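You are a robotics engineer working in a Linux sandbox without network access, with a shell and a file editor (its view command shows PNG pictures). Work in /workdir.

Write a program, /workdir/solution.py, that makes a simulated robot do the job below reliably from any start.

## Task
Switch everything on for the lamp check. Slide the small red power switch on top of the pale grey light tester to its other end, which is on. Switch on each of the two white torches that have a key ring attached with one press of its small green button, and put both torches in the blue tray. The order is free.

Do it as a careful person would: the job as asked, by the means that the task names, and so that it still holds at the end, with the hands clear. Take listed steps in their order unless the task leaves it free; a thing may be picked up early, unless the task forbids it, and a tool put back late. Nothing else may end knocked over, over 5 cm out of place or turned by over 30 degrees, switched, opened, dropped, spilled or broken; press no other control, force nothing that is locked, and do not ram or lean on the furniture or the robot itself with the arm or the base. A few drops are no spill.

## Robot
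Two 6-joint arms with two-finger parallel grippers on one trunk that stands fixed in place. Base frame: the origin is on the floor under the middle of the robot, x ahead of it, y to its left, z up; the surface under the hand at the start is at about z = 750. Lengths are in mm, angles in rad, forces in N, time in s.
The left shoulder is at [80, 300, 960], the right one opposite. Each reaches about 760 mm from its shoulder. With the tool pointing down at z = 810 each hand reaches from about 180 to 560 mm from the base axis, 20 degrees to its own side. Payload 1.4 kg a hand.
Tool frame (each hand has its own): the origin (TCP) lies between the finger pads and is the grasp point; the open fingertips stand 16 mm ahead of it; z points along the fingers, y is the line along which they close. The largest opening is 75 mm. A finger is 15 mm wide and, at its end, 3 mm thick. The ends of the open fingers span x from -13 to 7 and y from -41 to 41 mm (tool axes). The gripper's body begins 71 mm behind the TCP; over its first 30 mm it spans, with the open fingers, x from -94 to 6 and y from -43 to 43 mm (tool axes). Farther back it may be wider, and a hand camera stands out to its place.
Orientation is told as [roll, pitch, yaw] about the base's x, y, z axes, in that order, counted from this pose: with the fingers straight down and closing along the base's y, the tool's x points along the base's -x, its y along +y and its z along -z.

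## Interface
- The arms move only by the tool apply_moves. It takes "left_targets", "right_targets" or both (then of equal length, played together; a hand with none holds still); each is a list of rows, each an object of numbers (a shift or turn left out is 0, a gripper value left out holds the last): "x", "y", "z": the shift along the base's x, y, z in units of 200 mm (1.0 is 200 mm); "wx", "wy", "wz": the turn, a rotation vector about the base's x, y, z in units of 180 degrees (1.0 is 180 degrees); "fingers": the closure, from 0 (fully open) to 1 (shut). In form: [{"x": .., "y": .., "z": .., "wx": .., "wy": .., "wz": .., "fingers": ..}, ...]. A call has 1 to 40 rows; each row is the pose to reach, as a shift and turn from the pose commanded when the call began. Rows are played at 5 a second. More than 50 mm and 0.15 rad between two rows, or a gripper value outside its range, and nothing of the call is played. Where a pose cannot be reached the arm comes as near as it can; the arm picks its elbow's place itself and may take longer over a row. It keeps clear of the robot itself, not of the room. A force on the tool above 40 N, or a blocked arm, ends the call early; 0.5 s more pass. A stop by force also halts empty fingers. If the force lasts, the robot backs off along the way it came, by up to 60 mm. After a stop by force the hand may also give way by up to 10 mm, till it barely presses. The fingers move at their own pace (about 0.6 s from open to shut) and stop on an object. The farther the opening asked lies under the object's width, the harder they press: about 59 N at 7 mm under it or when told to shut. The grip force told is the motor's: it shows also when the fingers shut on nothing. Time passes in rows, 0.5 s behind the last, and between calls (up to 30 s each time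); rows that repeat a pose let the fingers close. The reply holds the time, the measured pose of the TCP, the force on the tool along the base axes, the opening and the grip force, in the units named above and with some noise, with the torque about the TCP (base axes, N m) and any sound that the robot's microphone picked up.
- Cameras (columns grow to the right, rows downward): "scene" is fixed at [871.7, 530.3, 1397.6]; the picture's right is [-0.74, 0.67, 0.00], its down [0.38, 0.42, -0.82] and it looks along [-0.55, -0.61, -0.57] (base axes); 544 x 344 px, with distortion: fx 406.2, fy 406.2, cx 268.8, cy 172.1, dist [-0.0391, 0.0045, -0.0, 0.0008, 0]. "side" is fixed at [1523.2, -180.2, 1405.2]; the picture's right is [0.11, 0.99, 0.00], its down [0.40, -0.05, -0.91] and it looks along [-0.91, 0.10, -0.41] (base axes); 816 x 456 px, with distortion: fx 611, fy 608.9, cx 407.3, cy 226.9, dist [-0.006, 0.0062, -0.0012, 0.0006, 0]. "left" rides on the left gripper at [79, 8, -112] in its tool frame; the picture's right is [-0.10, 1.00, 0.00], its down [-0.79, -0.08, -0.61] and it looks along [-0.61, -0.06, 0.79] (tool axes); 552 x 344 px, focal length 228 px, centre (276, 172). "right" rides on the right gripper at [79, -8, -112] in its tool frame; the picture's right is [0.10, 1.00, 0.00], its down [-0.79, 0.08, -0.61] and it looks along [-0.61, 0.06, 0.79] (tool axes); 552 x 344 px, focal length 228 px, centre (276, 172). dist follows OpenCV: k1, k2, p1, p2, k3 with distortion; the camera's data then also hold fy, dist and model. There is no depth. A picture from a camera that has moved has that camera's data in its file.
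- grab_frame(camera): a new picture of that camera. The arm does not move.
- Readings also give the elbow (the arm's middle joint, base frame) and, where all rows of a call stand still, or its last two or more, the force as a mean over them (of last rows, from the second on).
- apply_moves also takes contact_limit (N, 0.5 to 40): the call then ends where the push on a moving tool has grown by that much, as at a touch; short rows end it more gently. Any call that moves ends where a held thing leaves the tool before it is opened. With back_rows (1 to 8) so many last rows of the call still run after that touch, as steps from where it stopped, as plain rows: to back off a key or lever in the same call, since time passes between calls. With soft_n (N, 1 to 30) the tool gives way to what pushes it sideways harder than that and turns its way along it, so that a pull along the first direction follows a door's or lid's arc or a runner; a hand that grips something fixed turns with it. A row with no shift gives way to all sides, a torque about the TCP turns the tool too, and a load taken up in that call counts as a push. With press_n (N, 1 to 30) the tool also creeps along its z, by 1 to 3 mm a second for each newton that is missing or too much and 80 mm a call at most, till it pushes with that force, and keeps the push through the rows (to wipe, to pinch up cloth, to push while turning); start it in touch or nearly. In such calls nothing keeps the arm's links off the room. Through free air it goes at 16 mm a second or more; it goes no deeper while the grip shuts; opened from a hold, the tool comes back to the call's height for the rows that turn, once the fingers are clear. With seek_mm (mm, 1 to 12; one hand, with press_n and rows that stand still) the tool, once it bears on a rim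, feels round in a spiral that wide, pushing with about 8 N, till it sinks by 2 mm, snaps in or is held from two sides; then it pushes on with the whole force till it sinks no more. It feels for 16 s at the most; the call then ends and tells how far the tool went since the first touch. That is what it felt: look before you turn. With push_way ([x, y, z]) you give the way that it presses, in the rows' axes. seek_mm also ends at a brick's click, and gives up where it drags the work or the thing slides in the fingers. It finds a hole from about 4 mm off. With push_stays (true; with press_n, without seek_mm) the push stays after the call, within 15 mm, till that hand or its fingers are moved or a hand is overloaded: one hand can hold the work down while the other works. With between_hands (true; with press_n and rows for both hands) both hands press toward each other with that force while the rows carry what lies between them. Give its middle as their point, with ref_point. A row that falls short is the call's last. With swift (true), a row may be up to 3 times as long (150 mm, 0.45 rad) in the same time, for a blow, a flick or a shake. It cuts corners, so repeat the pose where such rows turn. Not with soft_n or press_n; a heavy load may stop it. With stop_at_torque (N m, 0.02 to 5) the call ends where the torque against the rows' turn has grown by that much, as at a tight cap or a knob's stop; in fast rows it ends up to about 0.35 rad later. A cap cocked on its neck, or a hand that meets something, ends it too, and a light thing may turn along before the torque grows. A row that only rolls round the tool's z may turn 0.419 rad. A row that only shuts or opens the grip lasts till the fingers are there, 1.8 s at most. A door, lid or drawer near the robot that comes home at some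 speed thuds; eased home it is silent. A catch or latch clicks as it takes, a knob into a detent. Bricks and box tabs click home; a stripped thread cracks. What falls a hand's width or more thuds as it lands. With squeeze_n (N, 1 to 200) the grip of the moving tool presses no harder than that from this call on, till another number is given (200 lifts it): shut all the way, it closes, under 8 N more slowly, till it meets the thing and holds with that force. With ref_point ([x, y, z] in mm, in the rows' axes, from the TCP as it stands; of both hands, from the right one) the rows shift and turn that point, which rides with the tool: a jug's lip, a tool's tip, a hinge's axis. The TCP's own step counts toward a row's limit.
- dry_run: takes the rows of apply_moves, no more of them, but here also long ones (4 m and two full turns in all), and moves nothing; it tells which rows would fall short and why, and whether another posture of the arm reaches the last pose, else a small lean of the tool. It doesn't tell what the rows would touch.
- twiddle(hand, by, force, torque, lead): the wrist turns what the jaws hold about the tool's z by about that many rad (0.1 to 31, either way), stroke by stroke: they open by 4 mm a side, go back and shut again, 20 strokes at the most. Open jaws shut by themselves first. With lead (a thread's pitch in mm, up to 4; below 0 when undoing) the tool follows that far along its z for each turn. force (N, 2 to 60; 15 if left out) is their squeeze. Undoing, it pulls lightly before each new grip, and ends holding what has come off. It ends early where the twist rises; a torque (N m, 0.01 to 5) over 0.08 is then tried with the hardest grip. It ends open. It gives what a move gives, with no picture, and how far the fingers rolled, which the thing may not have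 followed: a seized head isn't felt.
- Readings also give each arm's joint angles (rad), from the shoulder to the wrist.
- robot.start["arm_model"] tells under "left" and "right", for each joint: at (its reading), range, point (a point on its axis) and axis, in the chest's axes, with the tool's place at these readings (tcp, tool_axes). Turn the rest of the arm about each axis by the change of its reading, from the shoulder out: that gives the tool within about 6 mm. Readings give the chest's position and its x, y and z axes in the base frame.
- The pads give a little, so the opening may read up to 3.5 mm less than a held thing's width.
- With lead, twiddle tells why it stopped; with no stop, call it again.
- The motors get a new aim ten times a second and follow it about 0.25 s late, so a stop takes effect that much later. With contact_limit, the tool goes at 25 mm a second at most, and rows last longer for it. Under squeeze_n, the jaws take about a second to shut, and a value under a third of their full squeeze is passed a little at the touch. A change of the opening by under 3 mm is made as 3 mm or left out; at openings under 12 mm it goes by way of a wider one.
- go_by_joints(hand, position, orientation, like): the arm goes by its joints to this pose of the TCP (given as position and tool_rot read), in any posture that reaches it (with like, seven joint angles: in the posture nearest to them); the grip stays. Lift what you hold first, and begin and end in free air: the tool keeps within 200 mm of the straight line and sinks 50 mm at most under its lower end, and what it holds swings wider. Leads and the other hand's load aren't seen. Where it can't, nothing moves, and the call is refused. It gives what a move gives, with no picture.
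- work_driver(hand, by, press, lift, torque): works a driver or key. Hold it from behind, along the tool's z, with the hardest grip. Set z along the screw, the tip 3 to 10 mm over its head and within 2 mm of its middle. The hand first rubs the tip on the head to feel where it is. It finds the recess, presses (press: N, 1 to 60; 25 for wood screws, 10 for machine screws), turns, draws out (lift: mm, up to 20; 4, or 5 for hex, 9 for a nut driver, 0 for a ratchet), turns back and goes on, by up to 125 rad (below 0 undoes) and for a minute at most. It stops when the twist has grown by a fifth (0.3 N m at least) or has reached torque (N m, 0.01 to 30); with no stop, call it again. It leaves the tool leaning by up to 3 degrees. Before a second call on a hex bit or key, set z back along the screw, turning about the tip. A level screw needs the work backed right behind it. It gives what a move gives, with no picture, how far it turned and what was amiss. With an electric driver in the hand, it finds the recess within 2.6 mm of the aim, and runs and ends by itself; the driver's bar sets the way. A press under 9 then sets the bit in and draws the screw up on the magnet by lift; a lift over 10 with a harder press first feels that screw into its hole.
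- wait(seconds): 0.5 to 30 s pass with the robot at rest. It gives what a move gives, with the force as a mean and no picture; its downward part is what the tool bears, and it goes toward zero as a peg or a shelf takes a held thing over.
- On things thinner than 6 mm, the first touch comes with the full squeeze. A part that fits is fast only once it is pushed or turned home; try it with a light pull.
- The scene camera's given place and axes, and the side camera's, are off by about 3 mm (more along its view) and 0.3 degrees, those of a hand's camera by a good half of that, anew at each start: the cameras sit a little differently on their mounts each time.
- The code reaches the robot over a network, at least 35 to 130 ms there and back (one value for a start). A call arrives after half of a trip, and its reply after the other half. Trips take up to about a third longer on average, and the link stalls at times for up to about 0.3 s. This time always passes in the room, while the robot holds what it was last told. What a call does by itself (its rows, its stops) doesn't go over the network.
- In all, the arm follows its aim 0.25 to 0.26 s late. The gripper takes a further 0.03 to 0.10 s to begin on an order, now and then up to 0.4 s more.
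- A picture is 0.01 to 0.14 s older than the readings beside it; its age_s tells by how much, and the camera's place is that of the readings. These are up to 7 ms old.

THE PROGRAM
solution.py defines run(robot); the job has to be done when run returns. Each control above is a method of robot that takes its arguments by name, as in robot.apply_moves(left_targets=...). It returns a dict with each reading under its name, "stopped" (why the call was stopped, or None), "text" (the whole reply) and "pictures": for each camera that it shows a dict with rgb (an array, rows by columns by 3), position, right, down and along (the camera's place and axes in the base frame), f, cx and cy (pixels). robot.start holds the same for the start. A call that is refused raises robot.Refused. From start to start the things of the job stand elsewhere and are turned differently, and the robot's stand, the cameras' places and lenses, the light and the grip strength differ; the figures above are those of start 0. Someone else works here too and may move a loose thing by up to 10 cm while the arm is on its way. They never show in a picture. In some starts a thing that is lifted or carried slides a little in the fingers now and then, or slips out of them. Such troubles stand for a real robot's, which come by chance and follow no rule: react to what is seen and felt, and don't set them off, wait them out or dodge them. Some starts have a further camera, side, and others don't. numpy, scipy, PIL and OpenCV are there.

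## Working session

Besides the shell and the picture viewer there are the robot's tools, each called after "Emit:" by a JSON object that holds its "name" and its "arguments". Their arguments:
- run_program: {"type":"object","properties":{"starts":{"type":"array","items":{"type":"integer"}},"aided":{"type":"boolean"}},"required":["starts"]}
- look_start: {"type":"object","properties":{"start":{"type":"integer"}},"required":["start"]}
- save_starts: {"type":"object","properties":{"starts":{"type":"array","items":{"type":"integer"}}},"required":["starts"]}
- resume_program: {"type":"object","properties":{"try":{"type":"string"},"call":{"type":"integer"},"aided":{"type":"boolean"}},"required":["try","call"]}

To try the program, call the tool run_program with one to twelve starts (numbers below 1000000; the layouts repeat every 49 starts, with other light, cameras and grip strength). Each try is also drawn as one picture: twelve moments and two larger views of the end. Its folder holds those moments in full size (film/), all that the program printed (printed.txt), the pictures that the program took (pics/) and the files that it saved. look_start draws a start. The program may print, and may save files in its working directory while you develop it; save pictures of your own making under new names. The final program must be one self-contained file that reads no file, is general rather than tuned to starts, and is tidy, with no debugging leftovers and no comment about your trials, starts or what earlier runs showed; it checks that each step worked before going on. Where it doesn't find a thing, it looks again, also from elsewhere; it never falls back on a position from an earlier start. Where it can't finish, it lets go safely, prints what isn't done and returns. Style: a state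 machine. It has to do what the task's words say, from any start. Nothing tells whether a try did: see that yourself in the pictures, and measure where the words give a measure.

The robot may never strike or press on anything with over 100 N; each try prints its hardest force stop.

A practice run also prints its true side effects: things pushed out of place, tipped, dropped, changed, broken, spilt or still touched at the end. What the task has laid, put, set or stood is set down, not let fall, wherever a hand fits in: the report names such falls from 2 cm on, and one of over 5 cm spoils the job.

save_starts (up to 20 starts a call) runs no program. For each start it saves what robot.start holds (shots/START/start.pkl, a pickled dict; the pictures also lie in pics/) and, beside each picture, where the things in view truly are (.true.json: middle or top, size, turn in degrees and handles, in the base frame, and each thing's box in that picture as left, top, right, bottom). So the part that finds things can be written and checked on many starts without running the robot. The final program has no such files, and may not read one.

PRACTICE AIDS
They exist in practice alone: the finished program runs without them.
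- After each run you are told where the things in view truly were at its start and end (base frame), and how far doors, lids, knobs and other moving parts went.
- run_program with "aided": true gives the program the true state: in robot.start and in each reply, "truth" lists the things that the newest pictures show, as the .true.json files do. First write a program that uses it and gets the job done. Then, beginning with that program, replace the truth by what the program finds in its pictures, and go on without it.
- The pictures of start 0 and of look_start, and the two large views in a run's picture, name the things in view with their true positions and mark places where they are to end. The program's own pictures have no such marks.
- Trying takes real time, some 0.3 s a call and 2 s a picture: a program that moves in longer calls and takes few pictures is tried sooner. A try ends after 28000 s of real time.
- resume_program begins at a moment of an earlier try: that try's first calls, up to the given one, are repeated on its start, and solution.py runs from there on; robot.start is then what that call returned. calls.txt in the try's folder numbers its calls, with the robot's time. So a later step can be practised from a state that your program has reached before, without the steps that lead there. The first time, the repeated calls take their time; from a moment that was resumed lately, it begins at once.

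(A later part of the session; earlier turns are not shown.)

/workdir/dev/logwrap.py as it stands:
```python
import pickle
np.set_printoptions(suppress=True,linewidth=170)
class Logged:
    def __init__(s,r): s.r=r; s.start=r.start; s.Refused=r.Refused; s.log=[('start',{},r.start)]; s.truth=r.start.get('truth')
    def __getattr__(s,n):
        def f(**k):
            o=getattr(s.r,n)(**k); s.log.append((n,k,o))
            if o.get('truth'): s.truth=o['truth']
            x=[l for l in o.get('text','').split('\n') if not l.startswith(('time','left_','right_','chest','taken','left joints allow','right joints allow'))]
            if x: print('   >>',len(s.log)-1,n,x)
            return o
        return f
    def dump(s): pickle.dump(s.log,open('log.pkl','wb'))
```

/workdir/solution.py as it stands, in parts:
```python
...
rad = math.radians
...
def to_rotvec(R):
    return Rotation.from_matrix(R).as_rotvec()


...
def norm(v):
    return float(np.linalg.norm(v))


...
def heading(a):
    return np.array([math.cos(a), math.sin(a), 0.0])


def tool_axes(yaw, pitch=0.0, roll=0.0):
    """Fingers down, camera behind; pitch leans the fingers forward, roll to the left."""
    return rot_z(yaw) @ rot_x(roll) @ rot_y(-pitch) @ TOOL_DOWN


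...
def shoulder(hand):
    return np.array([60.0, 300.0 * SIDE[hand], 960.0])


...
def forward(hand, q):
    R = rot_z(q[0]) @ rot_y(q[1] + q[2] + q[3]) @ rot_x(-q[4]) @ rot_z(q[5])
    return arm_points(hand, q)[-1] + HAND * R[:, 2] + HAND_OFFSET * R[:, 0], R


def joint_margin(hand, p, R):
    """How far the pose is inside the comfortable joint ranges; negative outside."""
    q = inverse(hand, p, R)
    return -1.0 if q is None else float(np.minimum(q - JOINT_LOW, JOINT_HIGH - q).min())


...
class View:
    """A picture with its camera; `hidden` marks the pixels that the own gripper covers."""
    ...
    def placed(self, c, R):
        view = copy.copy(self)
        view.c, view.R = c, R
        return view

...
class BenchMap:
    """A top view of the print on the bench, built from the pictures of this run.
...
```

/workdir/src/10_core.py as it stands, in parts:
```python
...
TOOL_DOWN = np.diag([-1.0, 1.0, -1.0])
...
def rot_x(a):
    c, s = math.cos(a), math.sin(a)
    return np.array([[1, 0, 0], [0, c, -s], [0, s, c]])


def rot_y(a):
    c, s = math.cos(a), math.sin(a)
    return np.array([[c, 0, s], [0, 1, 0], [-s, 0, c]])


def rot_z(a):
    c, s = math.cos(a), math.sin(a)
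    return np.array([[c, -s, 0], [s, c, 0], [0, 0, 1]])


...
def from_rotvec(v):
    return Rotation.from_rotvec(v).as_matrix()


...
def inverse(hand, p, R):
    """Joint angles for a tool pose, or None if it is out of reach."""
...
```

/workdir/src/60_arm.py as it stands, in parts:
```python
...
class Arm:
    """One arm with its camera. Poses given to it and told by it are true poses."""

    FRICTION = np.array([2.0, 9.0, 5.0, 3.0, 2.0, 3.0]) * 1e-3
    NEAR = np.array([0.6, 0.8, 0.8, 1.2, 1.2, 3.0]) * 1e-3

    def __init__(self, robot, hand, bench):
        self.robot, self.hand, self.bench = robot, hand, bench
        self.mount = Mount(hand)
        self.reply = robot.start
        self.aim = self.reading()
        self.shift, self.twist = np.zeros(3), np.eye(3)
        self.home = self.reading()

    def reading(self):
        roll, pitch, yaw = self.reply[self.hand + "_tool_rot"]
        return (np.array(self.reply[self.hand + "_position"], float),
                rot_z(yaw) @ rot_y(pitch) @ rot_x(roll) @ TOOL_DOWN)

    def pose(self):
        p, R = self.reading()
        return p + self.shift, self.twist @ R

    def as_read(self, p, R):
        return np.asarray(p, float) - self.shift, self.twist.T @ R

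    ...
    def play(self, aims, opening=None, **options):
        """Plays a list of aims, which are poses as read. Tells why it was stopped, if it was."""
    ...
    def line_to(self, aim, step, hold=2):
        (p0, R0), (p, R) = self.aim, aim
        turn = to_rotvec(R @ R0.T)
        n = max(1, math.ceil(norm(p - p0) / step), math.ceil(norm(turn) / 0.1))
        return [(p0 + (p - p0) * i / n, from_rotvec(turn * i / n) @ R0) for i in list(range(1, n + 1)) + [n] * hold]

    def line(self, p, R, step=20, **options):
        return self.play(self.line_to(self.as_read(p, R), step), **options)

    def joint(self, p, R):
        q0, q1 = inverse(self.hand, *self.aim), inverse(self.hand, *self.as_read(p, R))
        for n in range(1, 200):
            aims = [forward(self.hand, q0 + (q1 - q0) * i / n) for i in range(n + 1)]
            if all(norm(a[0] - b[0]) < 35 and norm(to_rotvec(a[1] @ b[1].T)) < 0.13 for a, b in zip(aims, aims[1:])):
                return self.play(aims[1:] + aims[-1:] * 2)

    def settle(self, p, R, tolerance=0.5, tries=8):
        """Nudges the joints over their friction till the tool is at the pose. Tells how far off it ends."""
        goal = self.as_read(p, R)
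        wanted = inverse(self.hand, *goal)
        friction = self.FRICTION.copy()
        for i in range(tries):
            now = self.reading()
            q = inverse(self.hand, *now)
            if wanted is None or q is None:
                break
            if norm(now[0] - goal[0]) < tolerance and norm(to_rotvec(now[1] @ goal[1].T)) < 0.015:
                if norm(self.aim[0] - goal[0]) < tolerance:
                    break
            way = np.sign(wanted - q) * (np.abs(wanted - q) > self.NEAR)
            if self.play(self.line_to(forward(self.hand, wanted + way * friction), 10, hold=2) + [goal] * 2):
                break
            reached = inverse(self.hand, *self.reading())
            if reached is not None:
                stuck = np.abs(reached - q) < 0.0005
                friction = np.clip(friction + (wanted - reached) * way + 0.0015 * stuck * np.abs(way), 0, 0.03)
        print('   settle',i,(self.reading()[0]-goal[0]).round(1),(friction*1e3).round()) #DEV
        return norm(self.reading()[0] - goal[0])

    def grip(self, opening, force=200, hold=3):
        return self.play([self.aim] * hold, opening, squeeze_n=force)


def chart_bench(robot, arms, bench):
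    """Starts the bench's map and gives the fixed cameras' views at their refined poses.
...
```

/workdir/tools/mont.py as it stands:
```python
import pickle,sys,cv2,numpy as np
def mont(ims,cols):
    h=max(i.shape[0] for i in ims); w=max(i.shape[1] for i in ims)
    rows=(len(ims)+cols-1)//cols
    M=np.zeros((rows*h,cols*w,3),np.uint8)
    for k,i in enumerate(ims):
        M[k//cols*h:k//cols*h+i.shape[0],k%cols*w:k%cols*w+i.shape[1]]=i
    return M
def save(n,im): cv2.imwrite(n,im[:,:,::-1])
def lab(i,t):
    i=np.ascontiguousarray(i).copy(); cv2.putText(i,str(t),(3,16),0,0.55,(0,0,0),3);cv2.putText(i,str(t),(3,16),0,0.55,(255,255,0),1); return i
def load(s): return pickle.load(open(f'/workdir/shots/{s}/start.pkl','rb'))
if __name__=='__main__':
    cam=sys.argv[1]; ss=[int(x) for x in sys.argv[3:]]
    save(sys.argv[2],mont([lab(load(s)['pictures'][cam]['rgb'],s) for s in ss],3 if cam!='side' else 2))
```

```bash
cd /workdir; for s in 19 29 25 27; do cat runs/009_start$s/res.txt | cut -c1-200; done; grep -h settle runs/009_start*/dbg.txt | awk '{print $2}' | tr '\n' ' '
```

```text
19 (0.5472630654111008, 1, 1)
d0 x10.2 dy3.4 z773.1 y-0.8 p0 r0 | true [11.1 -0.9] 773.6 q 0.94 [(27.5, 6, 28.3, 6.8, 1)] open 0 moved [-0.7 -0.1] -3.6 0.96
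d0 x9.7 dy1.7 z775.1 y1.2 p0 r0 | true [10.5  2. ] 775.6 q 0.95 [(27.5, 6, 28.6, 6.0, 1)] open 0 moved [-0.8  2.1] -2.7 0.92
d0 x9.7 dy3.3 z775.7 y0.7 p0 r0 | true [9.3 1.5] 774.7 q 0.94 [(27.5, 6, 28.6, 6.1, 1)] open 0 moved [-0.8  1.4] -3.4 0.94
d0 x10.1 dy0.9 z774.9 y1.5 p0 r0 | true [9.4 2.4] 773.8 q 0.91 [(27.5, 6, 28.6, 5.8, 1)] open 0 moved [-0.5  1.9] -2.1 0.97
d0 x10.2 dy-0.5 z774.6 y2.7 p0 r0 | true [10.1  2.8] 774.7 q 0.94 [(27.5, 6, 28.6, 6.1, 1)] open 0 moved [-1.1  3.1] -3.2 0.96
d0 x8.7 dy-3.3 z775.0 y0.8 p0 r0 | true [7.9 1.6] 772.4 q 0.94 [(27.5, 6, 29.6, 5.2, 0), (0, 12, 29.4, 10.0, 0)] open 0 moved [-0.1  1.4] -2.9 0.94
d0 x11.6 dy0.3 z773.8 y2.8 p0 r0 | true [11.3  2.7] 774.2 q 0.97 [(27.5, 6, 28.6, 6.5, 1)] open 0 moved [-1.  3.] -2.4 0.96
d0 x10.0 dy1.2 z774.2 y-0.6 p0 r0 | true [10.6  0.3] 774.0 q 0.97 [(27.5, 6, 28.1, 8.7, 1)] open 0 moved [-0.8  0.7] -3.4 0.96
d0 x9.2 dy2.5 z774.1 y1.7 p0 r0 | true [9.1 2.3] 774.2 q 0.95 [(27.5, 6, 28.6, 6.5, 1)] open 0 moved [-1.   2.1] -2.3 0.96
d0 x10.3 dy2.8 z775.4 y0.7 p0 r0 | true [10.9 -0.3] 775.9 q 0.92 [(27.5, 6, 27.6, 53.8, 1)] open 0 moved [-0.4 -0.8] -2.7 0.99
d0 x9.0 dy2.6 z774.0 y1.2 p0 r0 | true [9.8 2.1] 774.4 q 0.97 [(27.5, 6, 28.6, 7.3, 1)] open 0 moved [-0.9  1.7] -1.3 0.99
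d0 x10.5 dy-3.7 z774.1 y-0.6 p0 r0 | true [12.3 -1.3] 776.1 q 0.94 [(27.5, 6, 27.0, 5.5, 1)] open 0 moved [-2.3 -1.7] -9.1 0.95
d0 x8.8 dy2.6 z772.6 y1.9 p0 r0 | true [8.9 1.8] 772.4 q 0.94 [(27.5, 6, 29.4, 6.8, 0), (0, 12, 29.1, 10.1, 0)] open 0 moved [-0.3  1.6] 0.2 0.9
d0 x10.3 dy0.0 z774.0 y-0.3 p0 r0 | true [10.2 -0. ] 774.1 q 0.93 [(27.5, 6, 28.6, 6.7, 1)] open 0 moved [-0.5 -0.1] -1.4 0.92
29 (0.5217715952515938, 1, 1)
d0 x12.5 dy3.0 z773.8 y0.2 p0 r0 | true [14.1  0.5] 773.1 q 0.94 [(0, 5, 26.3, 6.4, 1)] open 0 moved [-1.6  0.6] -3.2 0.94
d0 x10.5 dy-3.1 z772.3 y0.3 p0 r0 | true [ 9.2 -0.4] 772.6 q 0.97 [(0, 5, 29.2, 6.5, 0), (0, 12, 29.0, 9.3, 0)] open 0 moved [-0.4 -0.4] -2.4 0.92
d0 x10.6 dy-2.9 z775.9 y-0.7 p0 r0 | true [10.7 -0.4] 776.0 q 0.92 [(0, 5, 25.6, 6.3, 2)] open 0 moved [-4.  -0.5] -10.4 0.96
d0 x9.6 dy2.1 z772.7 y-0.3 p0 r0 | true [9.3 0.2] 772.3 q 0.97 [(0, 5, 28.7, 6.1, 1)] open 0 moved [-1.2  0.6] -5.2 0.93
d0 x9.5 dy-3.2 z774.2 y1.0 p0 r0 | true [9.6 4.1] 773.2 q 0.93 [(0, 5, 29.4, 4.7, 0), (0, 12, 28.3, 9.5, 1)] open 0 moved [-1.9  4.5] -6.7 0.93
d0 x11.2 dy3.6 z774.4 y1.3 p0 r0 | true [9.9 1.5] 773.9 q 0.93 [(0, 5, 27.1, 4.6, 1)] open 0 moved [-2.2 -1. ] -3.1 0.96
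d0 x11.4 dy-1.6 z773.4 y1.9 p0 r0 | true [10.2  2.6] 771.8 q 0.96 [(0, 5, 28.4, 6.7, 1)] open 0 moved [-2.2  3.6] -7.1 0.95
d0 x10.0 dy-0.9 z773.5 y1.1 p0 r0 | true [10.3  1.1] 774.3 q 0.95 [(0, 5, 28.7, 5.9, 1)] open 0 moved [-0.7  1.8] -2.6 0.93
d0 x9.8 dy3.5 z774.1 y0.9 p0 r0 | true [9.9 1.2] 773.2 q 0.95 [(0, 5, 28.6, 6.5, 1)] open 0 moved [-1.   1.2] -4.0 0.93
d0 x9.1 dy0.9 z773.9 y2.3 p0 r0 | true [9. 2.] 775.2 q 0.96 [(0, 5, 28.9, 5.9, 1)] open 0 moved [-0.7  1.5] -0.9 0.96
d0 x9.3 dy-2.8 z772.1 y3.0 p0 r0 | true [9.  2.8] 772.7 q 0.95 [(0, 5, 29.5, 3.3, 0), (0, 12, 28.6, 10.6, 1)] open 0 moved [-1.4  3.2] -4.2 0.93
d0 x11.8 dy3.0 z772.9 y-0.7 p0 r0 | true [11.1 -0.6] 772.7 q 0.97 [(0, 5, 28.2, 7.2, 1)] open 0 moved [-1.1 -0.3] -5.7 0.91
d0 x12.4 dy2.7 z775.0 y1.2 p0 r0 | true [11.8  1. ] 774.6 q 0.9 [(0, 5, 28.0, 8.7, 1)] open 0 moved [-0.9  1.2] -4.6 0.91
d0 x11.1 dy2.1 z774.2 y1.8 p0 r0 | true [10.2  2.1] 775.4 q 0.9 [(0, 5, 28.4, 6.5, 1)] open 0 moved [-1.   2.6] -2.8 0.94
25 (0.6148381553774271, 0, 1)
d0 x10.6 dy0.5 z775.7 y2.2 p0 r0 | true [11.2  1.5] 775.8 q 0.97 [(27.5, 6, 28.4, 6.6, 1)] open 0 moved [-0.6  1.6] -0.9 0.93
d0 x12.1 dy3.4 z775.7 y1.5 p0 r0 | true [11.9  1. ] 775.3 q 0.94 [(27.5, 6, 27.6, 5.6, 1)] open 0 moved [-1.5 -0.1] -4.7 0.96
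d0 x10.5 dy0.5 z773.1 y0.1 p0 r0 | true [10.3 -0.8] 773.5 q 0.98 [(27.5, 6, 28.4, 9.8, 1)] open 0 moved [-0.6  0.8] -1.8 0.97
d0 x10.9 dy-2.8 z775.7 y2.1 p0 r0 | true [10.7  2.4] 775.7 q 0.95 [(27.5, 6, 28.8, 6.6, 1)] open 0 moved [-1.3  3. ] -3.1 0.95
d0 x11.7 dy-3.1 z775.9 y0.0 p0 r0 | true [10.8  0.3] 775.3 q 0.95 [(27.5, 6, 29.2, 3.6, 0), (0, 12, 28.4, 9.6, 1)] open 0 moved [-1.8  1.5] -5.4 0.93
d0 x13.8 dy1.2 z772.4 y0.0 p0 r0 | true [13.4  0.5] 772.5 q 0.92 [(27.5, 6, 27.6, 2.5, 1)] open 0 moved [-1.  -1.8] -4.4 0.94
d0 x11.7 dy-0.3 z775.0 y-0.7 p0 r0 | true [11.4 -0.5] 774.9 q 0.95 [(27.5, 6, 27.6, 56.1, 1)] open 0 moved [-0.8  0.7] -4.0 0.94
d0 x11.0 dy2.2 z772.3 y2.7 p0 r0 | true [11.6  2.3] 771.8 q 0.94 [(27.5, 6, 28.2, 6.3, 1)] open 0 moved [-1.1  2.5] -2.1 0.93
d0 x11.2 dy-0.1 z774.4 y0.2 p0 r0 | true [11.3  0.6] 774.2 q 0.95 [(27.5, 6, 28.4, 7.2, 1)] open 0 moved [-0.5  0.6] -0.8 0.96
d0 x12.0 dy-0.3 z775.3 y-0.5 p0 r0 | true [12.  -0.7] 775.0 q 0.93 [(27.5, 6, 26.8, 4.7, 1)] open 0 moved [-3.4 -1.1] -5.3 0.93
d0 x12.9 dy0.4 z772.4 y0.0 p0 r0 | true [12.8  0.8] 772.7 q 0.91 [(27.5, 6, 26.8, 5.5, 1)] open 0 moved [-2.3 -0.7] -4.6 0.94
d0 x12.7 dy0.2 z773.2 y1.5 p0 r0 | true [12.4 -0.8] 769.9 q 0.94 [(27.5, 6, 27.0, 5.4, 1)] open 0 moved [-2.9 -0.4] -4.4 0.97
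d0 x13.5 dy-3.6 z774.9 y-0.2 p0 r0 | true [12.3 -0.3] 774.2 q 0.9 [(27.5, 6, 26.8, 2.7, 1)] open 0 moved [-3.3 -0.6] -6.7 0.97
d0 x12.7 dy-0.1 z772.0 y0.2 p0 r0 | true [13.6  0.4] 772.1 q 0.93 [(27.5, 6, 27.2, 1.8, 0), (0, 12, 25.6, 10.4, 1)] open 0 moved [-3.4  0.5] -5.3 1.0
27 (0.7031608072950133, 0, 1)
d1 x17.2 dy0.4 z774.0 y1.9 p0 r0 | true [17.   1.9] 773.8 q 0.92 [(27.5, 6, 29.0, 0.1, 0), (0, 12, 25.5, 8.2, 2)] open 0 moved [-2.9  2. ] -3.0 0.94
d1 x17.0 dy1.7 z775.0 y1.7 p0 r0 | true [17.6  2.2] 775.4 q 0.94 [(27.5, 6, 27.4, 0.4, 0), (0, 12, 26.0, 7.3, 1)] open 0 moved [-0.9  0.6] -1.5 0.92
d1 x17.4 dy0.4 z773.8 y2.4 p0 r0 | true [17.1  2.3] 773.7 q 0.97 [(27.5, 6, 29.0, 0.1, 0), (0, 12, 25.3, 8.5, 2)] open 0 moved [-3.4  1.9] -2.2 0.97
d1 x18.0 dy3.9 z773.1 y0.9 p0 r0 | true [17.2  1. ] 774.3 q 0.96 [(27.5, 6, 27.0, 2.8, 1)] open 0 moved [-0.7 -0.8] -1.6 0.94
d1 x15.5 dy-2.6 z773.9 y1.4 p0 r0 | true [15.5  1.2] 773.6 q 0.94 [(27.5, 6, 27.0, 2.4, 1)] open 0 moved [-1.8  2.8] -6.5 0.93
d1 x17.4 dy1.7 z773.5 y-0.7 p0 r0 | true [17.7 -1.1] 773.5 q 0.9 [(27.5, 6, 29.0, 0.1, 0), (0, 12, 26.3, 11.8, 1)] open 0 moved [-1.3 -1.2] -4.6 0.92
d1 x15.1 dy-0.9 z774.3 y0.9 p0 r0 | true [14.6  0.4] 774.2 q 0.96 [(27.5, 6, 28.6, 5.3, 1)] open 0 moved [-0.4  0.8] -2.1 0.97
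d1 x18.6 dy-2.1 z775.0 y0.2 p0 r0 | true [18.7 -0.2] 775.0 q 0.96 [(27.5, 6, 28.6, 0.1, 0), (0, 12, 24.9, 10.2, 1)] open 0 moved [-2.  -2.1] -0.4 0.97
d1 x15.2 dy-0.1 z773.4 y1.4 p0 r0 | true [15.7  1.5] 773.3 q 0.93 [(27.5, 6, 27.4, 0.1, 1)] open 0 moved [-1.   2.2] -3.0 0.96
d1 x18.2 dy0.5 z774.2 y0.4 p0 r0 | true [20.  -0.1] 773.3 q 0.99 [(27.5, 6, 27.4, 0.1, 0), (0, 12, 25.9, 7.1, 1)] open 0 moved [-1.3  0. ] -4.2 0.91
d1 x18.8 dy3.0 z774.2 y-0.4 p0 r0 | true [18.6 -0.5] 773.8 q 0.96 [(27.5, 6, 28.8, 0.0, 0), (0, 12, 25.5, 9.8, 1)] open 0 moved [-2.  -2.6] 1.0 0.96
d1 x18.7 dy-3.0 z774.4 y0.8 p0 r0 | true [18.5 -0.1] 774.3 q 0.99 [(27.5, 6, 27.9, 0.2, 0), (0, 12, 25.1, 11.3, 1)] open 0 moved [-2.1  0.4] -2.9 0.99
d1 x15.6 dy3.0 z774.2 y1.5 p0 r0 | true [15.7  1.7] 774.0 q 0.94 [(27.5, 6, 27.3, 5.6, 1)] open 0 moved [-1.   0.9] -3.2 0.97
d1 x18.9 dy1.2 z774.5 y2.5 p0 r0 | true [18.3  2.1] 774.5 q 1.0 [(27.5, 6, 26.6, 1.2, 0), (0, 12, 25.5, 9.1, 1)] open 0 moved [-1.6  1.4] -0.4 1.0
7 7 7 7 7 7 5 3 7 7 2 7 3 6 6 4 7 4 2 1 2 3 6 7 7 7 3 7 3 2 2 7 4 7 5 6 6 7 4 2 7 7 4 6 5 7 7 7 7 7 7 7 7 5 3 7 
```

```bash
cd /workdir; grep -h settle runs/009_start19/dbg.txt | head -8; cat > /tmp/j2.py <<'EOF'
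import pickle,sys
exec(open('/workdir/src/10_core.py').read())
np.set_printoptions(suppress=True,linewidth=190)
L=pickle.load(open(sys.argv[1]+'/log.pkl','rb')); hand=sys.argv[2]
def rd(o):
    r,p,y=o[hand+'_tool_rot']; return np.array(o[hand+'_position']),rot_z(y)@rot_y(p)@rot_x(r)@TOOL_DOWN
aim=rd(L[0][2]); pa=pq=None
for i,(n,k,o) in enumerate(L):
    if n!='apply_moves' or hand+'_targets' not in k: continue
    f=lambda r:(aim[0]+200*np.array([r['x'],r['y'],r['z']]),from_rotvec(math.pi*np.array([r['wx'],r['wy'],r['wz']]))@aim[1])
    first=inverse(hand,*f(k[hand+'_targets'][min(1,len(k[hand+'_targets'])-1)])); aim=f(k[hand+'_targets'][-1])
    a=inverse(hand,*aim); q=inverse(hand,*rd(o))
    if pa is not None and int(sys.argv[3])<=i<=int(sys.argv[4]):
        print(i,len(k[hand+'_targets']),'pulse',((first-a)*1e3).round().astype(int),'dq',((q-pq)*1e3).round(1),'err',((a-q)*1e3).round(1),(rd(o)[0]-aim[0]).round(1))
    pa,pq=a,q
EOF
python /tmp/j2.py runs/009_start19 right 7 42
```

```text
   settle 7 [0.4 0.6 0.8] [ 5. 12.  0.  7.  9.  7.]
   settle 7 [-0.3 -0.1  0.2] [ 8. 11.  6.  2.  6.  7.]
   settle 7 [-0.7 -0.7 -1.2] [ 8. 22.  2.  6.  6.  5.]
   settle 7 [-1.2 -0.9 -1.2] [ 7. 14.  0. 12.  5.  1.]
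   settle 7 [-0.1 -0.4 -0.3] [ 8. 22.  0.  2.  2.  5.]
   settle 7 [-0.8 -0.7 -2.8] [ 6. 20.  4. 12.  6.  5.]
   settle 5 [0.1 0.1 0.1] [ 4. 17. 10.  0.  3.  5.]
   settle 3 [-0.4  0.2  0. ] [ 8. 10.  6.  3.  4.  5.]
7 3 pulse [0 0 0 0 0 0] dq [ -0.4   0.7   8.8  -9.8   2.8 -51.3] err [  2.5   7.6  14.9 -14.    2.9  -3.8] [3.2 1.6 6.4]
8 5 pulse [ 2  9  5 -3  2 -3] dq [  1.3   8.1  13.3 -12.3  -1.4   1. ] err [ 1.2 -0.6  1.6 -1.7  4.3 -4.9] [ 0.8 -0.8  0.3]
9 5 pulse [ 3  0  7 -5  6 -8] dq [ 0.9 -0.   3.1 -0.6  2.  -6. ] err [ 0.3 -0.5 -1.5 -1.1  2.3  1.2] [-0.1 -1.  -0.4]
10 5 pulse [ 0  0 -5  0  9  0] dq [ 0.6  1.  -2.   0.9 -0.   0.6] err [-0.3 -1.6  0.4 -2.   2.4  0.6] [-0.1 -0.6 -0.4]
11 5 pulse [ 0 -8  0 -6 12  0] dq [-0.7  0.2 -0.7 -3.2  6.  -0.3] err [ 0.4 -1.8  1.1  1.3 -3.6  0.9] [-0.   0.6 -0.6]
12 5 pulse [  0 -12   5   4  -9   0] dq [-0.3 -1.3  7.3 -1.7 -3.2 -0.5] err [ 0.7 -0.5 -6.2  2.9 -0.5  1.5] [-0.8 -1.4 -1.5]
13 5 pulse [4 0 0 7 0 0] dq [-0.6  0.7 -4.5  3.8  0.  -0.6] err [ 1.4 -1.2 -1.7 -0.9 -0.5  2.1] [-0.2 -1.1 -0.8]
14 5 pulse [  5 -12  -2   0   0   0] dq [ 1.5 -1.4 -0.5  0.2 -1.1  1.5] err [-0.1  0.2 -1.2 -1.1  0.7  0.6] [-0.3 -0.5 -0.1]
15 5 pulse [ 0  0 -3  0  0  0] dq [ 0.2  1.4 -6.9  4.1  0.3  0.3] err [-0.4 -1.2  5.7 -5.2  0.4  0.4] [0.4 0.6 0.8]
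17 8 pulse [0 0 0 0 0 0] dq [-0.2 -0.2  4.6 -3.1 -0.3 -0.2] err [-0.2 -1.   1.1 -2.2  0.7  0.6] [-0.1 -0.2 -0.1]
18 4 pulse [0 0 0 0 0 0] dq [-0.3 -0.   0.1 -0.   0.  -0.3] err [ 0.1 -1.   1.  -2.1  0.6  0.9] [-0.  -0.3 -0.1]
20 3 pulse [0 0 0 0 0 0] dq [-3.7 -0.4 -2.9  3.3  0.2 83.4] err [-3.7 -0.4 -7.5  5.6  1.2  3.5] [-1.7 -0.1 -1.7]
21 5 pulse [-2  0 -5  3  2  3] dq [-0.8  0.6 -3.4  2.8 -0.1  1.2] err [-2.9 -1.  -4.   2.8  1.3  2.4] [-1.2 -0.  -1.2]
22 5 pulse [-5 -9 -9  6  5  0] dq [-3.1 -0.8 -2.6  0.4  4.1 -0.9] err [ 0.2 -0.2 -1.4  2.4 -2.8  3.2] [-0.1  0.3 -0.5]
23 5 pulse [  0   0 -10  10  -2   5] dq [-0.2  0.7 -3.6  2.9 -0.1  1.8] err [ 0.4 -0.9  2.2 -0.5 -2.7  1.4] [0.2 0.6 0. ]
24 5 pulse [ 0 -9  8  0 -6  0] dq [ 2.  -0.2  3.6  4.  -3.3  1.7] err [-1.6 -0.7 -1.4 -4.5  0.6 -0.3] [-1.5 -0.9 -0.5]
25 5 pulse [-5  0 -7 -9  0  0] dq [ -1.3  -1.3   0.9 -11.    0.2  -0. ] err [-0.3  0.6 -2.3  6.5  0.4 -0.3] [ 0.5  0.7 -0.3]
26 5 pulse [ 0  0 -9  3  0  0] dq [ 0.8  1.3 -6.5  5.2 -0.1  0.8] err [-1.1 -0.7  4.2  1.2  0.5 -1.1] [0.8 1.6 0.6]
27 5 pulse [-5  0  5  4  0  0] dq [-0.3  0.1  3.4  5.1  0.1  1.5] err [-0.9 -0.8  0.8 -3.9  0.4 -2.6] [-0.8 -0.4 -0.1]
28 5 pulse [-7  0  0  0  0  0] dq [-0.6 -1.1  0.5 -2.2  0.4 -0.5] err [-0.3  0.3  0.3 -1.7 -0.  -2.1] [-0.3 -0.1  0.2]
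30 8 pulse [0 0 0 0 0 0] dq [ 0.7 -0.2  0.3 -0.2  0.1 -1.3] err [-1.   0.5 -0.  -1.5 -0.1 -0.8] [-0.5  0.1  0.2]
31 4 pulse [0 0 0 0 0 0] dq [-0.2  0.2 -0.4  0.2  0.  -0.2] err [-0.8  0.3  0.4 -1.7 -0.1 -0.7] [-0.4  0.1  0.2]
33 3 pulse [0 0 0 0 0 0] dq [ 0.2  0.6 -1.1  0.7 -0.9 15.1] err [-2.7 -5.3  9.  -6.1 -0.5  2.7] [-0.2  1.5 -0.2]
34 5 pulse [-2 -9  5 -3  0  0] dq [-1.2 -0.8 14.3 -8.4  1.4  1.8] err [-1.5 -4.5 -5.3  2.3 -1.9  0.9] [-2.1 -1.1 -3. ]
35 5 pulse [ -3 -14   0   1  -2   0] dq [-0.7 -2.7 -4.3  3.4 -0.3  1.3] err [-0.8 -1.8 -1.  -1.2 -1.6 -0.5] [-1.1 -0.4 -1. ]
36 5 pulse [ -4 -15  -1   0  -5   0] dq [-0.1  0.1 -1.2 -2.7 -3.3  3.8] err [-0.6 -1.9  0.2  1.6  1.8 -4.3] [-0.1  0.  -0.7]
37 5 pulse [ -6 -19   0   0   3  -3] dq [-0.1  1.4 -2.9  4.2 -0.2 -2.2] err [-0.5 -3.3  3.1 -2.7  2.  -2.1] [-0.1 -0.2 -0.6]
38 5 pulse [  0 -22   1   0   7   0] dq [  0.2  -7.9   9.9 -11.    1.8   0.5] err [-0.7  4.6 -6.8  8.3  0.2 -2.6] [-0.1  0.4  0.3]
39 5 pulse [-8 17  0  0  0  0] dq [-0.7  7.6 -4.8  3.   0.7  0.2] err [ 0.  -3.  -2.   5.3 -0.5 -2.7] [-0.2  0.  -1.7]
40 5 pulse [  0 -14  -2   5   0   0] dq [-1.3  0.5 -1.7  4.3  2.6 -1.3] err [ 1.4 -3.5 -0.3  1.  -3.1 -1.4] [-0.4 -0.5 -1.6]
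41 5 pulse [  8 -18   0   0  -7   0] dq [ 1.8  0.8 -2.5  4.8 -4.   0.6] err [-0.4 -4.3  2.2 -3.8  0.9 -2. ] [-0.7 -0.7 -1.2]
```

View /workdir/runs/009_start27/film.png

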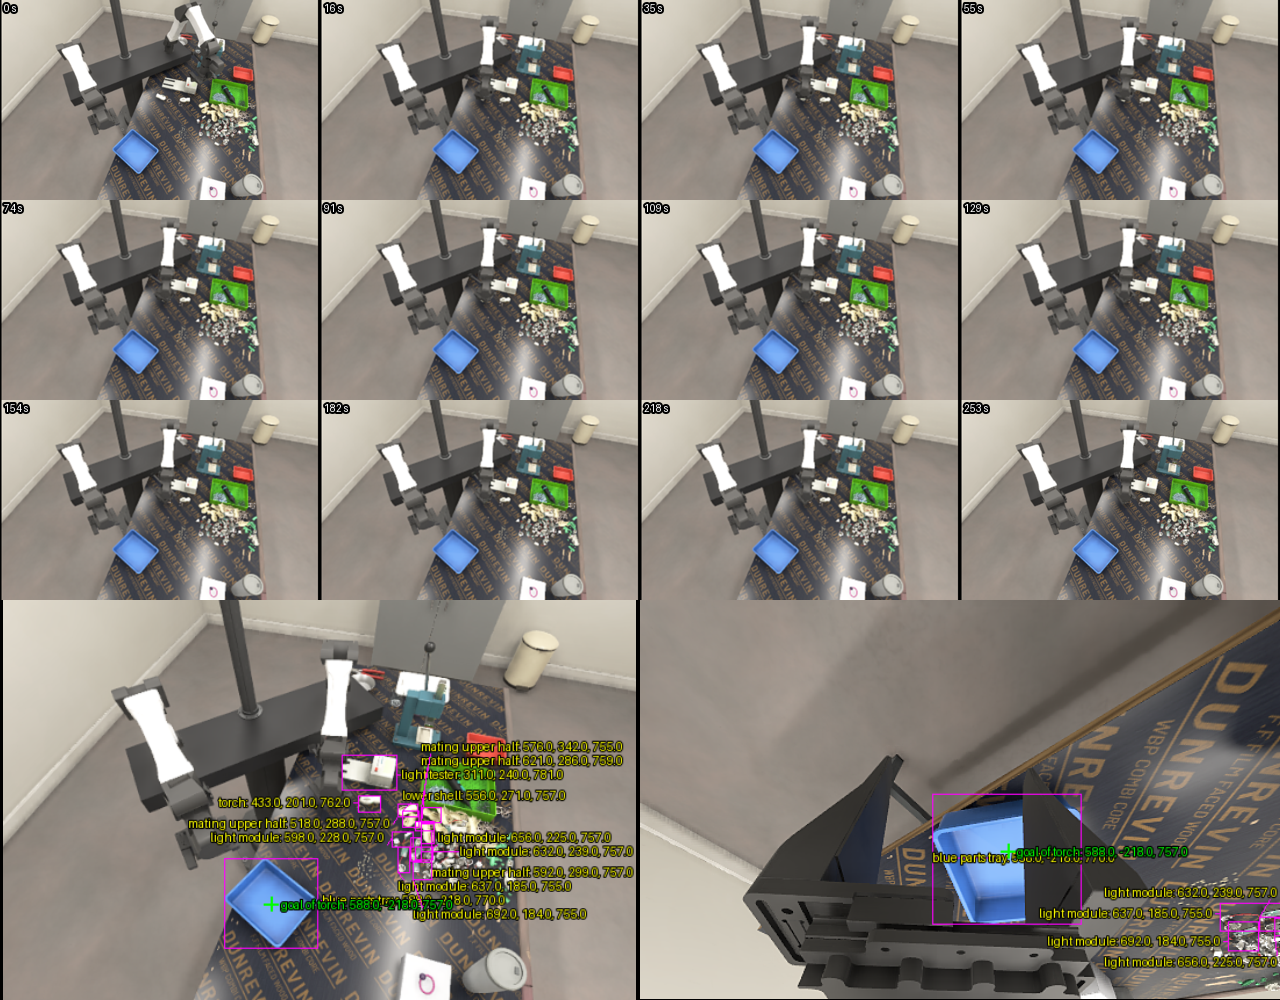

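```bash
cd /workdir; python - <<'EOF'
import sys; sys.path.insert(0,'tools')
from mont import *
ims=[]
for s in (9,21,27,1):
    P=load(s)['pictures']
    ims+= [lab(P['scene']['rgb'],f'{s} scene'),lab(P['left']['rgb'],'left'),lab(P['right']['rgb'],'right')]
save('v/a.png',mont(ims,3))
EOF
```

```text
(no output)
```

View /workdir/v/a.png

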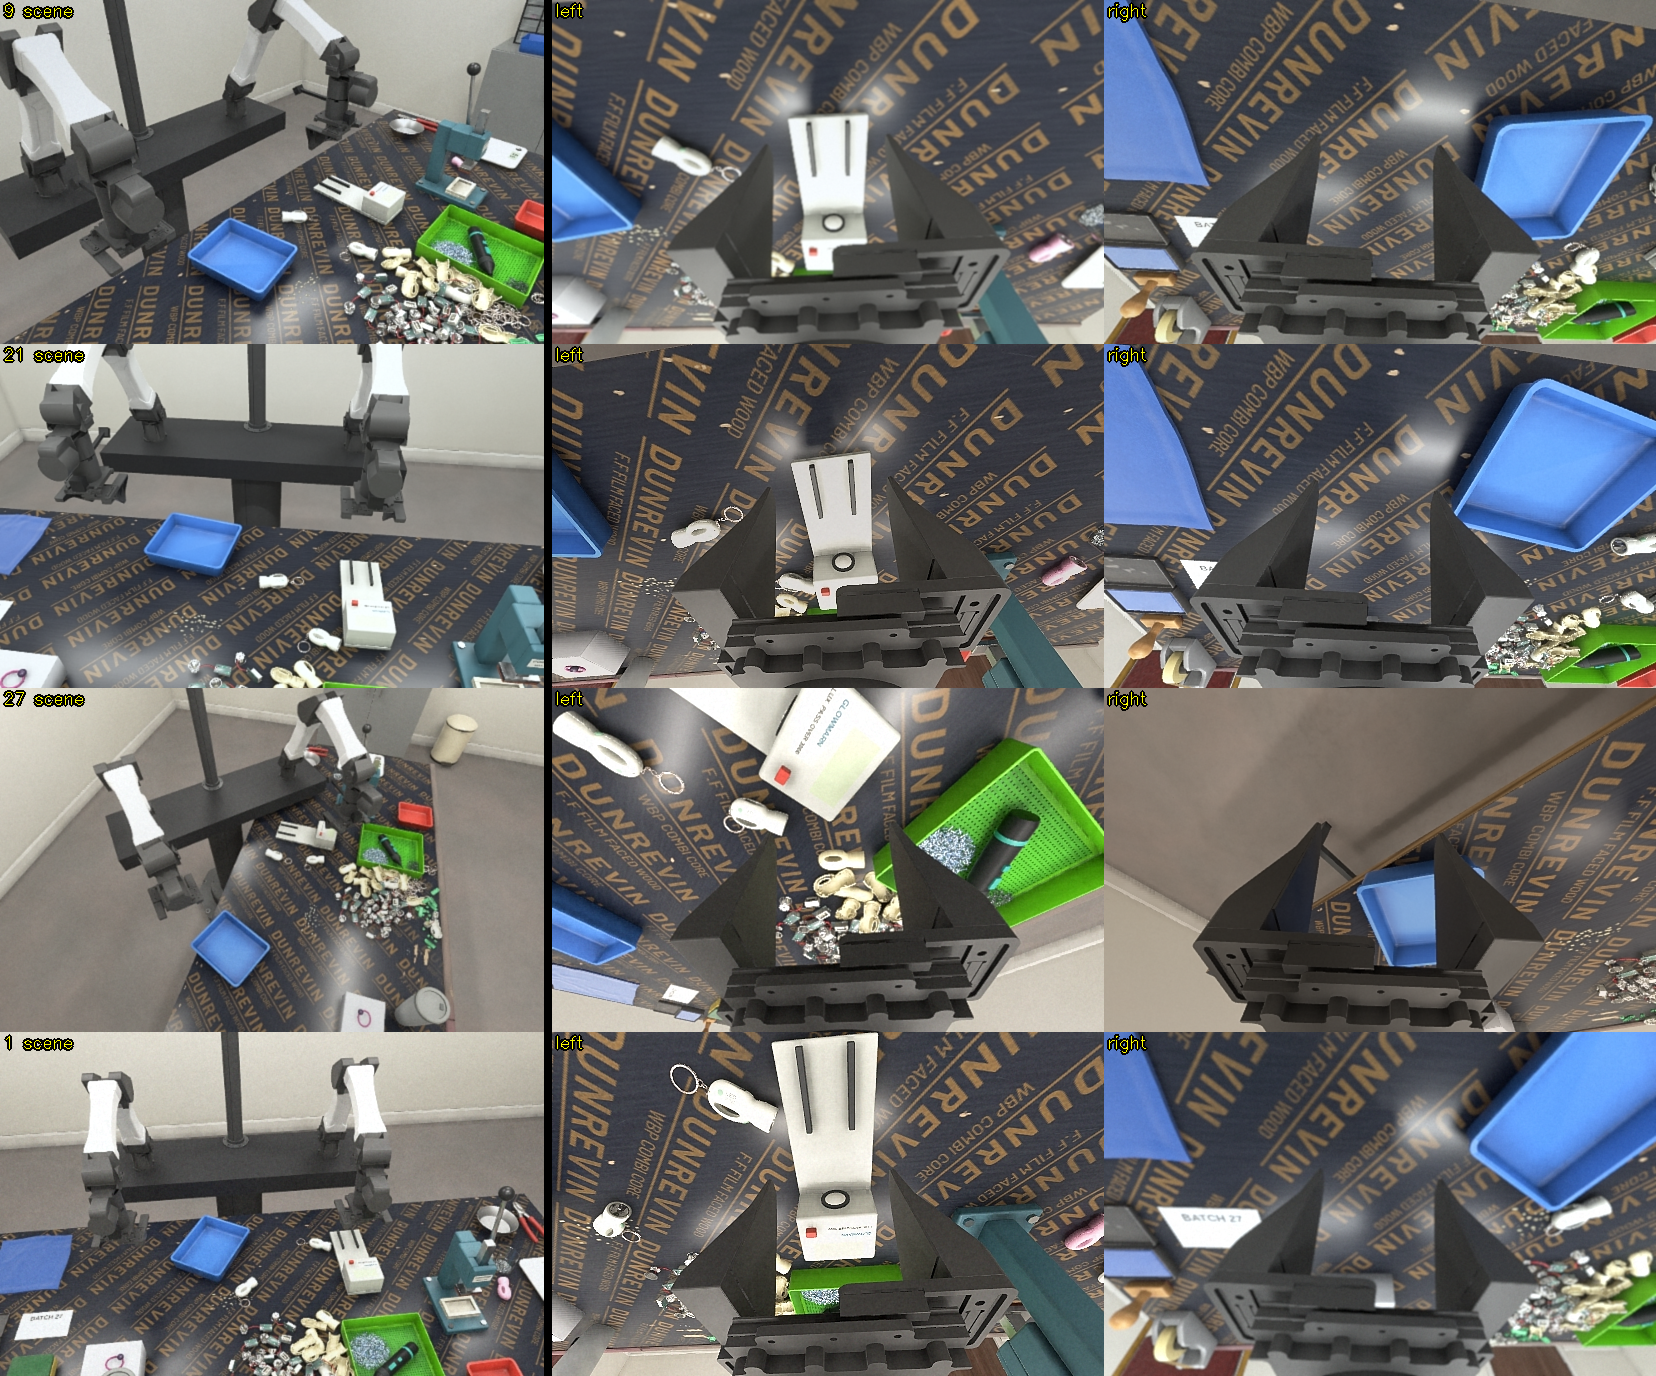

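```bash
cd /workdir; python - <<'EOF'
s=open('src/60_arm.py').read()
a=s.index('    def settle('); b=s.index('    def grip(')
s=s[:a]+'''    def settle(self, p, R, tolerance=0.6, tries=5):
        """Works the joints' friction out of the last millimetres, then lets them rest."""
        goal = self.as_read(p, R)
        wanted = inverse(self.hand, *goal)
        for i in range(tries):
            now = self.reading()
            if norm(now[0] - goal[0]) < tolerance and norm(to_rotvec(now[1] @ goal[1].T)) < 0.02:
                break
            q, aimed = inverse(self.hand, *now), inverse(self.hand, *self.aim)
            if wanted is None or q is None or aimed is None:
                break
            way = np.sign(wanted - q)
            slack = np.maximum(self.FRICTION - (aimed - q) * way, 0) * (np.abs(wanted - q) > 0.0015)
            lead = np.clip(aimed - q + slack * way, -0.03, 0.03)
            if self.play(self.line_to(forward(self.hand, wanted + lead), 10, hold=2)):
                break
        self.play(self.line_to(self.reading(), 10, hold=1))
        print('   settle',i,(self.reading()[0]-goal[0]).round(1)) #DEV

'''+s[b:]
s=s.replace("    FRICTION = np.array([2.0, 9.0, 5.0, 3.0, 2.0, 3.0]) * 1e-3\n    NEAR = np.array([0.6, 0.8, 0.8, 1.2, 1.2, 3.0]) * 1e-3\n","    FRICTION = np.array([2.0, 8.0, 3.0, 1.5, 1.5, 3.0]) * 1e-3\n")
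open('src/60_arm.py','w').write(s)
EOF
cat > dev/e7.py <<'EOF'
import sys,os
def run(robot):
    r=Logged(robot); views={}
    so=sys.stdout; sys.stdout=open('dbg.txt','w')
    def tr(n): return [t for t in r.truth if t['name']==n]
    try:
        bench=BenchMap(); arms=[Arm(r,h,bench) for h in ('left','right')]
        fixed=chart_bench(r,arms,bench); A,B=arms
        S=tr('tester power slider')[0]; T=tr('light tester')[0]; Y=tr('blue parts tray')[0]; print(S,T,Y)
        s=np.array(S['centre']); yaw=rad(T['yaw']+90); ax=heading(yaw)
        def look(A,n):
            v=A.look(); views[n]=v; print(n,v.located,A.pose()[0].round(1),A.shift.round(1),[(t['centre'],t.get('now')) for t in tr('tester power slider')+tr('light tester')])
        for n,(d,z,y,pi) in enumerate(((-60,900,0,0),(-20,900,0,20),(-60,900,-60,0),(-60,900,60,0),(-30,860,0,30))):
            p=s+ax*d; p[2]=z; R=tool_axes(yaw+rad(y),rad(pi)); print(joint_margin('left',p,R))
            if joint_margin('left',p,R)>0: A.joint(p,R); look(A,f'pre{n}')
        R=tool_axes(yaw,rad(30)); tip=np.array([-5,0,15.])
        def at(d,z): 
            p=s+ax*d; p[2]=z; return p-R@tip
        A.line(at(-16,835),R,opening=0,squeeze_n=30); look(A,'closed')
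        A.line(at(-16,820),R,10); A.settle(at(-16,820),R); look(A,'low')
        for d in (-8,-4,0,4,7,10):
            print('push',d,A.line(at(d,820),R,2),A.reply['left_ft_force']); look(A,f'push{d}')
        A.line(at(-5,850),R); A.line(at(-30,870),R,opening=75); look(A,'post0')
        p=s+ax*-20; p[2]=900; A.joint(p,tool_axes(yaw,rad(20))); look(A,'post1')
        y=np.array(Y['centre'])
        for n,yy in enumerate((0,50)):
            d=y-shoulder('right'); az=math.atan2(d[1],d[0]); p=y-heading(az)*40; p[2]=930; R=tool_axes(az+rad(yy))
            if joint_margin('right',p,R)>0: B.joint(p,R); look(B,f'tray{n}')
        B.joint(np.array([400,-220,900.]),tool_axes(rad(90),rad(30)))
        for n,yy in enumerate((0,-50,-110,50)):
            A.joint(np.array([400,90,880.]),tool_axes(rad(yy))); look(A,f'self{n}'); views[f'pose{n}']=A.pose(); look(B,f'other{n}')
            for c in fixed:
                v=View(r.grab_frame(camera=c)['pictures'][c]).placed(fixed[c].c,fixed[c].R); views[f'{c}{n}']=v
    finally:
        r.dump(); sys.stdout=so
        pickle.dump({k:(v.__dict__ if isinstance(v,View) else v) for k,v in views.items()},open('views.pkl','wb'))
EOF
cat src/*.py dev/logwrap.py dev/e7.py > solution.py
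```

```text
(no output)
```

Emit:
{"name": "run_program", "arguments": {"starts": [25,29], "aided": true}}

```text
start 25: the program ran to its end; ended at 67 s after 59 calls; force stops 0; side effects: none; picture: runs/010_start25/film.png
truly, at the start (base frame, mm): tester power slider middle [547.0, 271.0, 817.0], slid to 0.0 (shut 0.0, open 10.0); torch middle [374.0, 94.0, 762.0], turned -87.0 degrees; blue parts tray middle [450.0, -214.0, 770.0], turned 8.0 degrees; torch middle [572.0, -16.0, 762.0], turned 93.0 degrees; light tester middle [490.0, 300.0, 781.0], turned -90.0 degrees; mating upper half middle [670.0, 188.0, 757.0], turned 41.0 degrees; index card middle [610.0, -520.0, 751.0], turned 90.0 degrees; microfibre cloth middle [398.0, -613.0, 753.0], its own corners [[506.0, -715.0, 753.0], [501.0, -511.0, 753.0], [295.0, -515.0, 753.0], [300.0, -719.0, 754.0]], 100% lying open; lower shell middle [685.0, 149.0, 757.0], turned 71.0 degrees; press ram middle [690.0, 520.0, 910.0], slid to -0.0 (shut 0.0, open 52.0); press lever middle [639.0, 562.0, 1002.0], turned to -0.0 degrees (shut 0.0, open 100.0); light module middle [684.0, 89.0, 757.0], turned -131.0 degrees; tuck box lid middle [770.0, -320.0, 804.0], turned to -0.0 degrees (shut 0.0, open 150.0); tuck box middle [767.0, -320.0, 777.0], turned 90.0 degrees; mating upper half middle [730.0, 143.0, 757.0], turned -166.0 degrees; mating upper half middle [749.0, 185.0, 755.0], turned 161.0 degrees
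truly, at the end (base frame, mm): tester power slider middle [551.0, 271.0, 817.0], slid to 4.5 (shut 0.0, open 10.0); torch middle [374.0, 94.0, 762.0], turned -87.0 degrees; blue parts tray middle [450.0, -214.0, 770.0], turned 8.0 degrees; torch middle [572.0, -16.0, 762.0], turned 93.0 degrees; light tester middle [490.0, 300.0, 781.0], turned -90.0 degrees; light module middle [684.0, 89.0, 757.0], turned -131.0 degrees; light module middle [681.0, 30.0, 755.0], turned -96.0 degrees; mating upper half middle [670.0, 188.0, 757.0], turned 41.0 degrees; lower shell middle [685.0, 149.0, 757.0], turned 71.0 degrees; light module middle [716.0, 73.0, 757.0], turned -106.0 degrees; light module middle [723.0, 45.0, 757.0], turned 59.0 degrees; light module middle [720.0, -9.0, 755.0], turned -80.0 degrees; mating upper half middle [730.0, 143.0, 757.0], turned -166.0 degrees; mating upper half middle [741.0, 113.0, 759.0], turned 112.0 degrees; mating upper half middle [749.0, 185.0, 755.0], turned 161.0 degrees; light module middle [763.0, 63.0, 757.0], turned -144.0 degrees
truly, parts that move: tester power slider slides from 0 (shut) to 10 (open) mm: 0 at the start, 0 to 4.5 on the way, 4.5 at the end; press ram slides from 0 (shut) to 52 (open) mm: -0 at the start, -0 to -0 on the way, -0 at the end; press lever turns from 0 (shut) to 100 (open) degrees: -0 at the start, -0 to -0 on the way, -0 at the end; tuck box lid turns from 0 (shut) to 150 (open) degrees: -0 at the start, -0 to -0 on the way, -0 at the end

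start 29: the program ran to its end; ended at 62 s after 57 calls; force stops 0; side effects: none; picture: runs/010_start29/film.png
truly, at the start (base frame, mm): tester power slider middle [597.0, 171.0, 817.0], slid to 0.0 (shut 0.0, open 10.0); torch middle [429.0, -102.0, 762.0], turned 95.0 degrees; blue parts tray middle [467.0, -291.0, 770.0], turned 1.0 degrees; torch middle [595.0, 4.0, 762.0], turned -103.0 degrees; light tester middle [540.0, 200.0, 781.0], turned -90.0 degrees; press lever middle [689.0, 462.0, 1002.0], turned to -0.0 degrees (shut 0.0, open 100.0); press ram middle [740.0, 420.0, 910.0], slid to -0.0 (shut 0.0, open 52.0); screw jar middle [610.0, 610.0, 780.0], turned 90.0 degrees; steel parts dish middle [450.0, 670.0, 767.0], turned 90.0 degrees; mating upper half middle [720.0, 88.0, 757.0], turned 41.0 degrees; torch middle [690.0, 570.0, 762.0], turned 159.0 degrees; light module middle [731.0, -70.0, 755.0], turned -96.0 degrees; index card middle [660.0, -620.0, 751.0], turned 90.0 degrees; hair tie middle [817.0, -412.0, 811.0], turned 90.0 degrees; microfibre cloth middle [448.0, -713.0, 753.0], its own corners [[556.0, -815.0, 753.0], [551.0, -611.0, 753.0], [345.0, -615.0, 753.0], [350.0, -819.0, 754.0]], 100% lying open; light module middle [770.0, -109.0, 755.0], turned -80.0 degrees
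truly, at the end (base frame, mm): tester power slider middle [597.0, 171.0, 817.0], slid to 0.2 (shut 0.0, open 10.0); torch middle [429.0, -102.0, 762.0], turned 95.0 degrees; blue parts tray middle [467.0, -291.0, 770.0], turned 1.0 degrees; torch middle [595.0, 4.0, 762.0], turned -103.0 degrees; light tester middle [540.0, 200.0, 781.0], turned -90.0 degrees; mating upper half middle [720.0, 88.0, 757.0], turned 41.0 degrees; lower shell middle [735.0, 49.0, 757.0], turned 71.0 degrees; light module middle [734.0, -11.0, 757.0], turned -131.0 degrees; light module middle [731.0, -70.0, 755.0], turned -96.0 degrees; mating upper half middle [780.0, 43.0, 757.0], turned -166.0 degrees; light module middle [766.0, -27.0, 757.0], turned -106.0 degrees; light module middle [770.0, -109.0, 755.0], turned -80.0 degrees; light module middle [773.0, -55.0, 757.0], turned 59.0 degrees; mating upper half middle [791.0, 13.0, 759.0], turned 112.0 degrees; mating upper half middle [799.0, 85.0, 755.0], turned 161.0 degrees; mating upper half middle [823.0, 29.0, 773.0], turned 121.0 degrees
truly, parts that move: tester power slider slides from 0 (shut) to 10 (open) mm: 0 at the start, 0 to 0.2 on the way, 0.2 at the end; press lever turns from 0 (shut) to 100 (open) degrees: -0 at the start, -0 to -0 on the way, -0 at the end; press ram slides from 0 (shut) to 52 (open) mm: -0 at the start, -0 to -0 on the way, -0 at the end; screwdriver direction slider slides from 0 (shut) to 7 (open) mm: 0 at the start, 0 to 0 on the way, 0 at the end; torch button slides from 0 (shut) to 1 (open) mm: -0 at the start, -0 to -0 on the way, -0 at the end
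```

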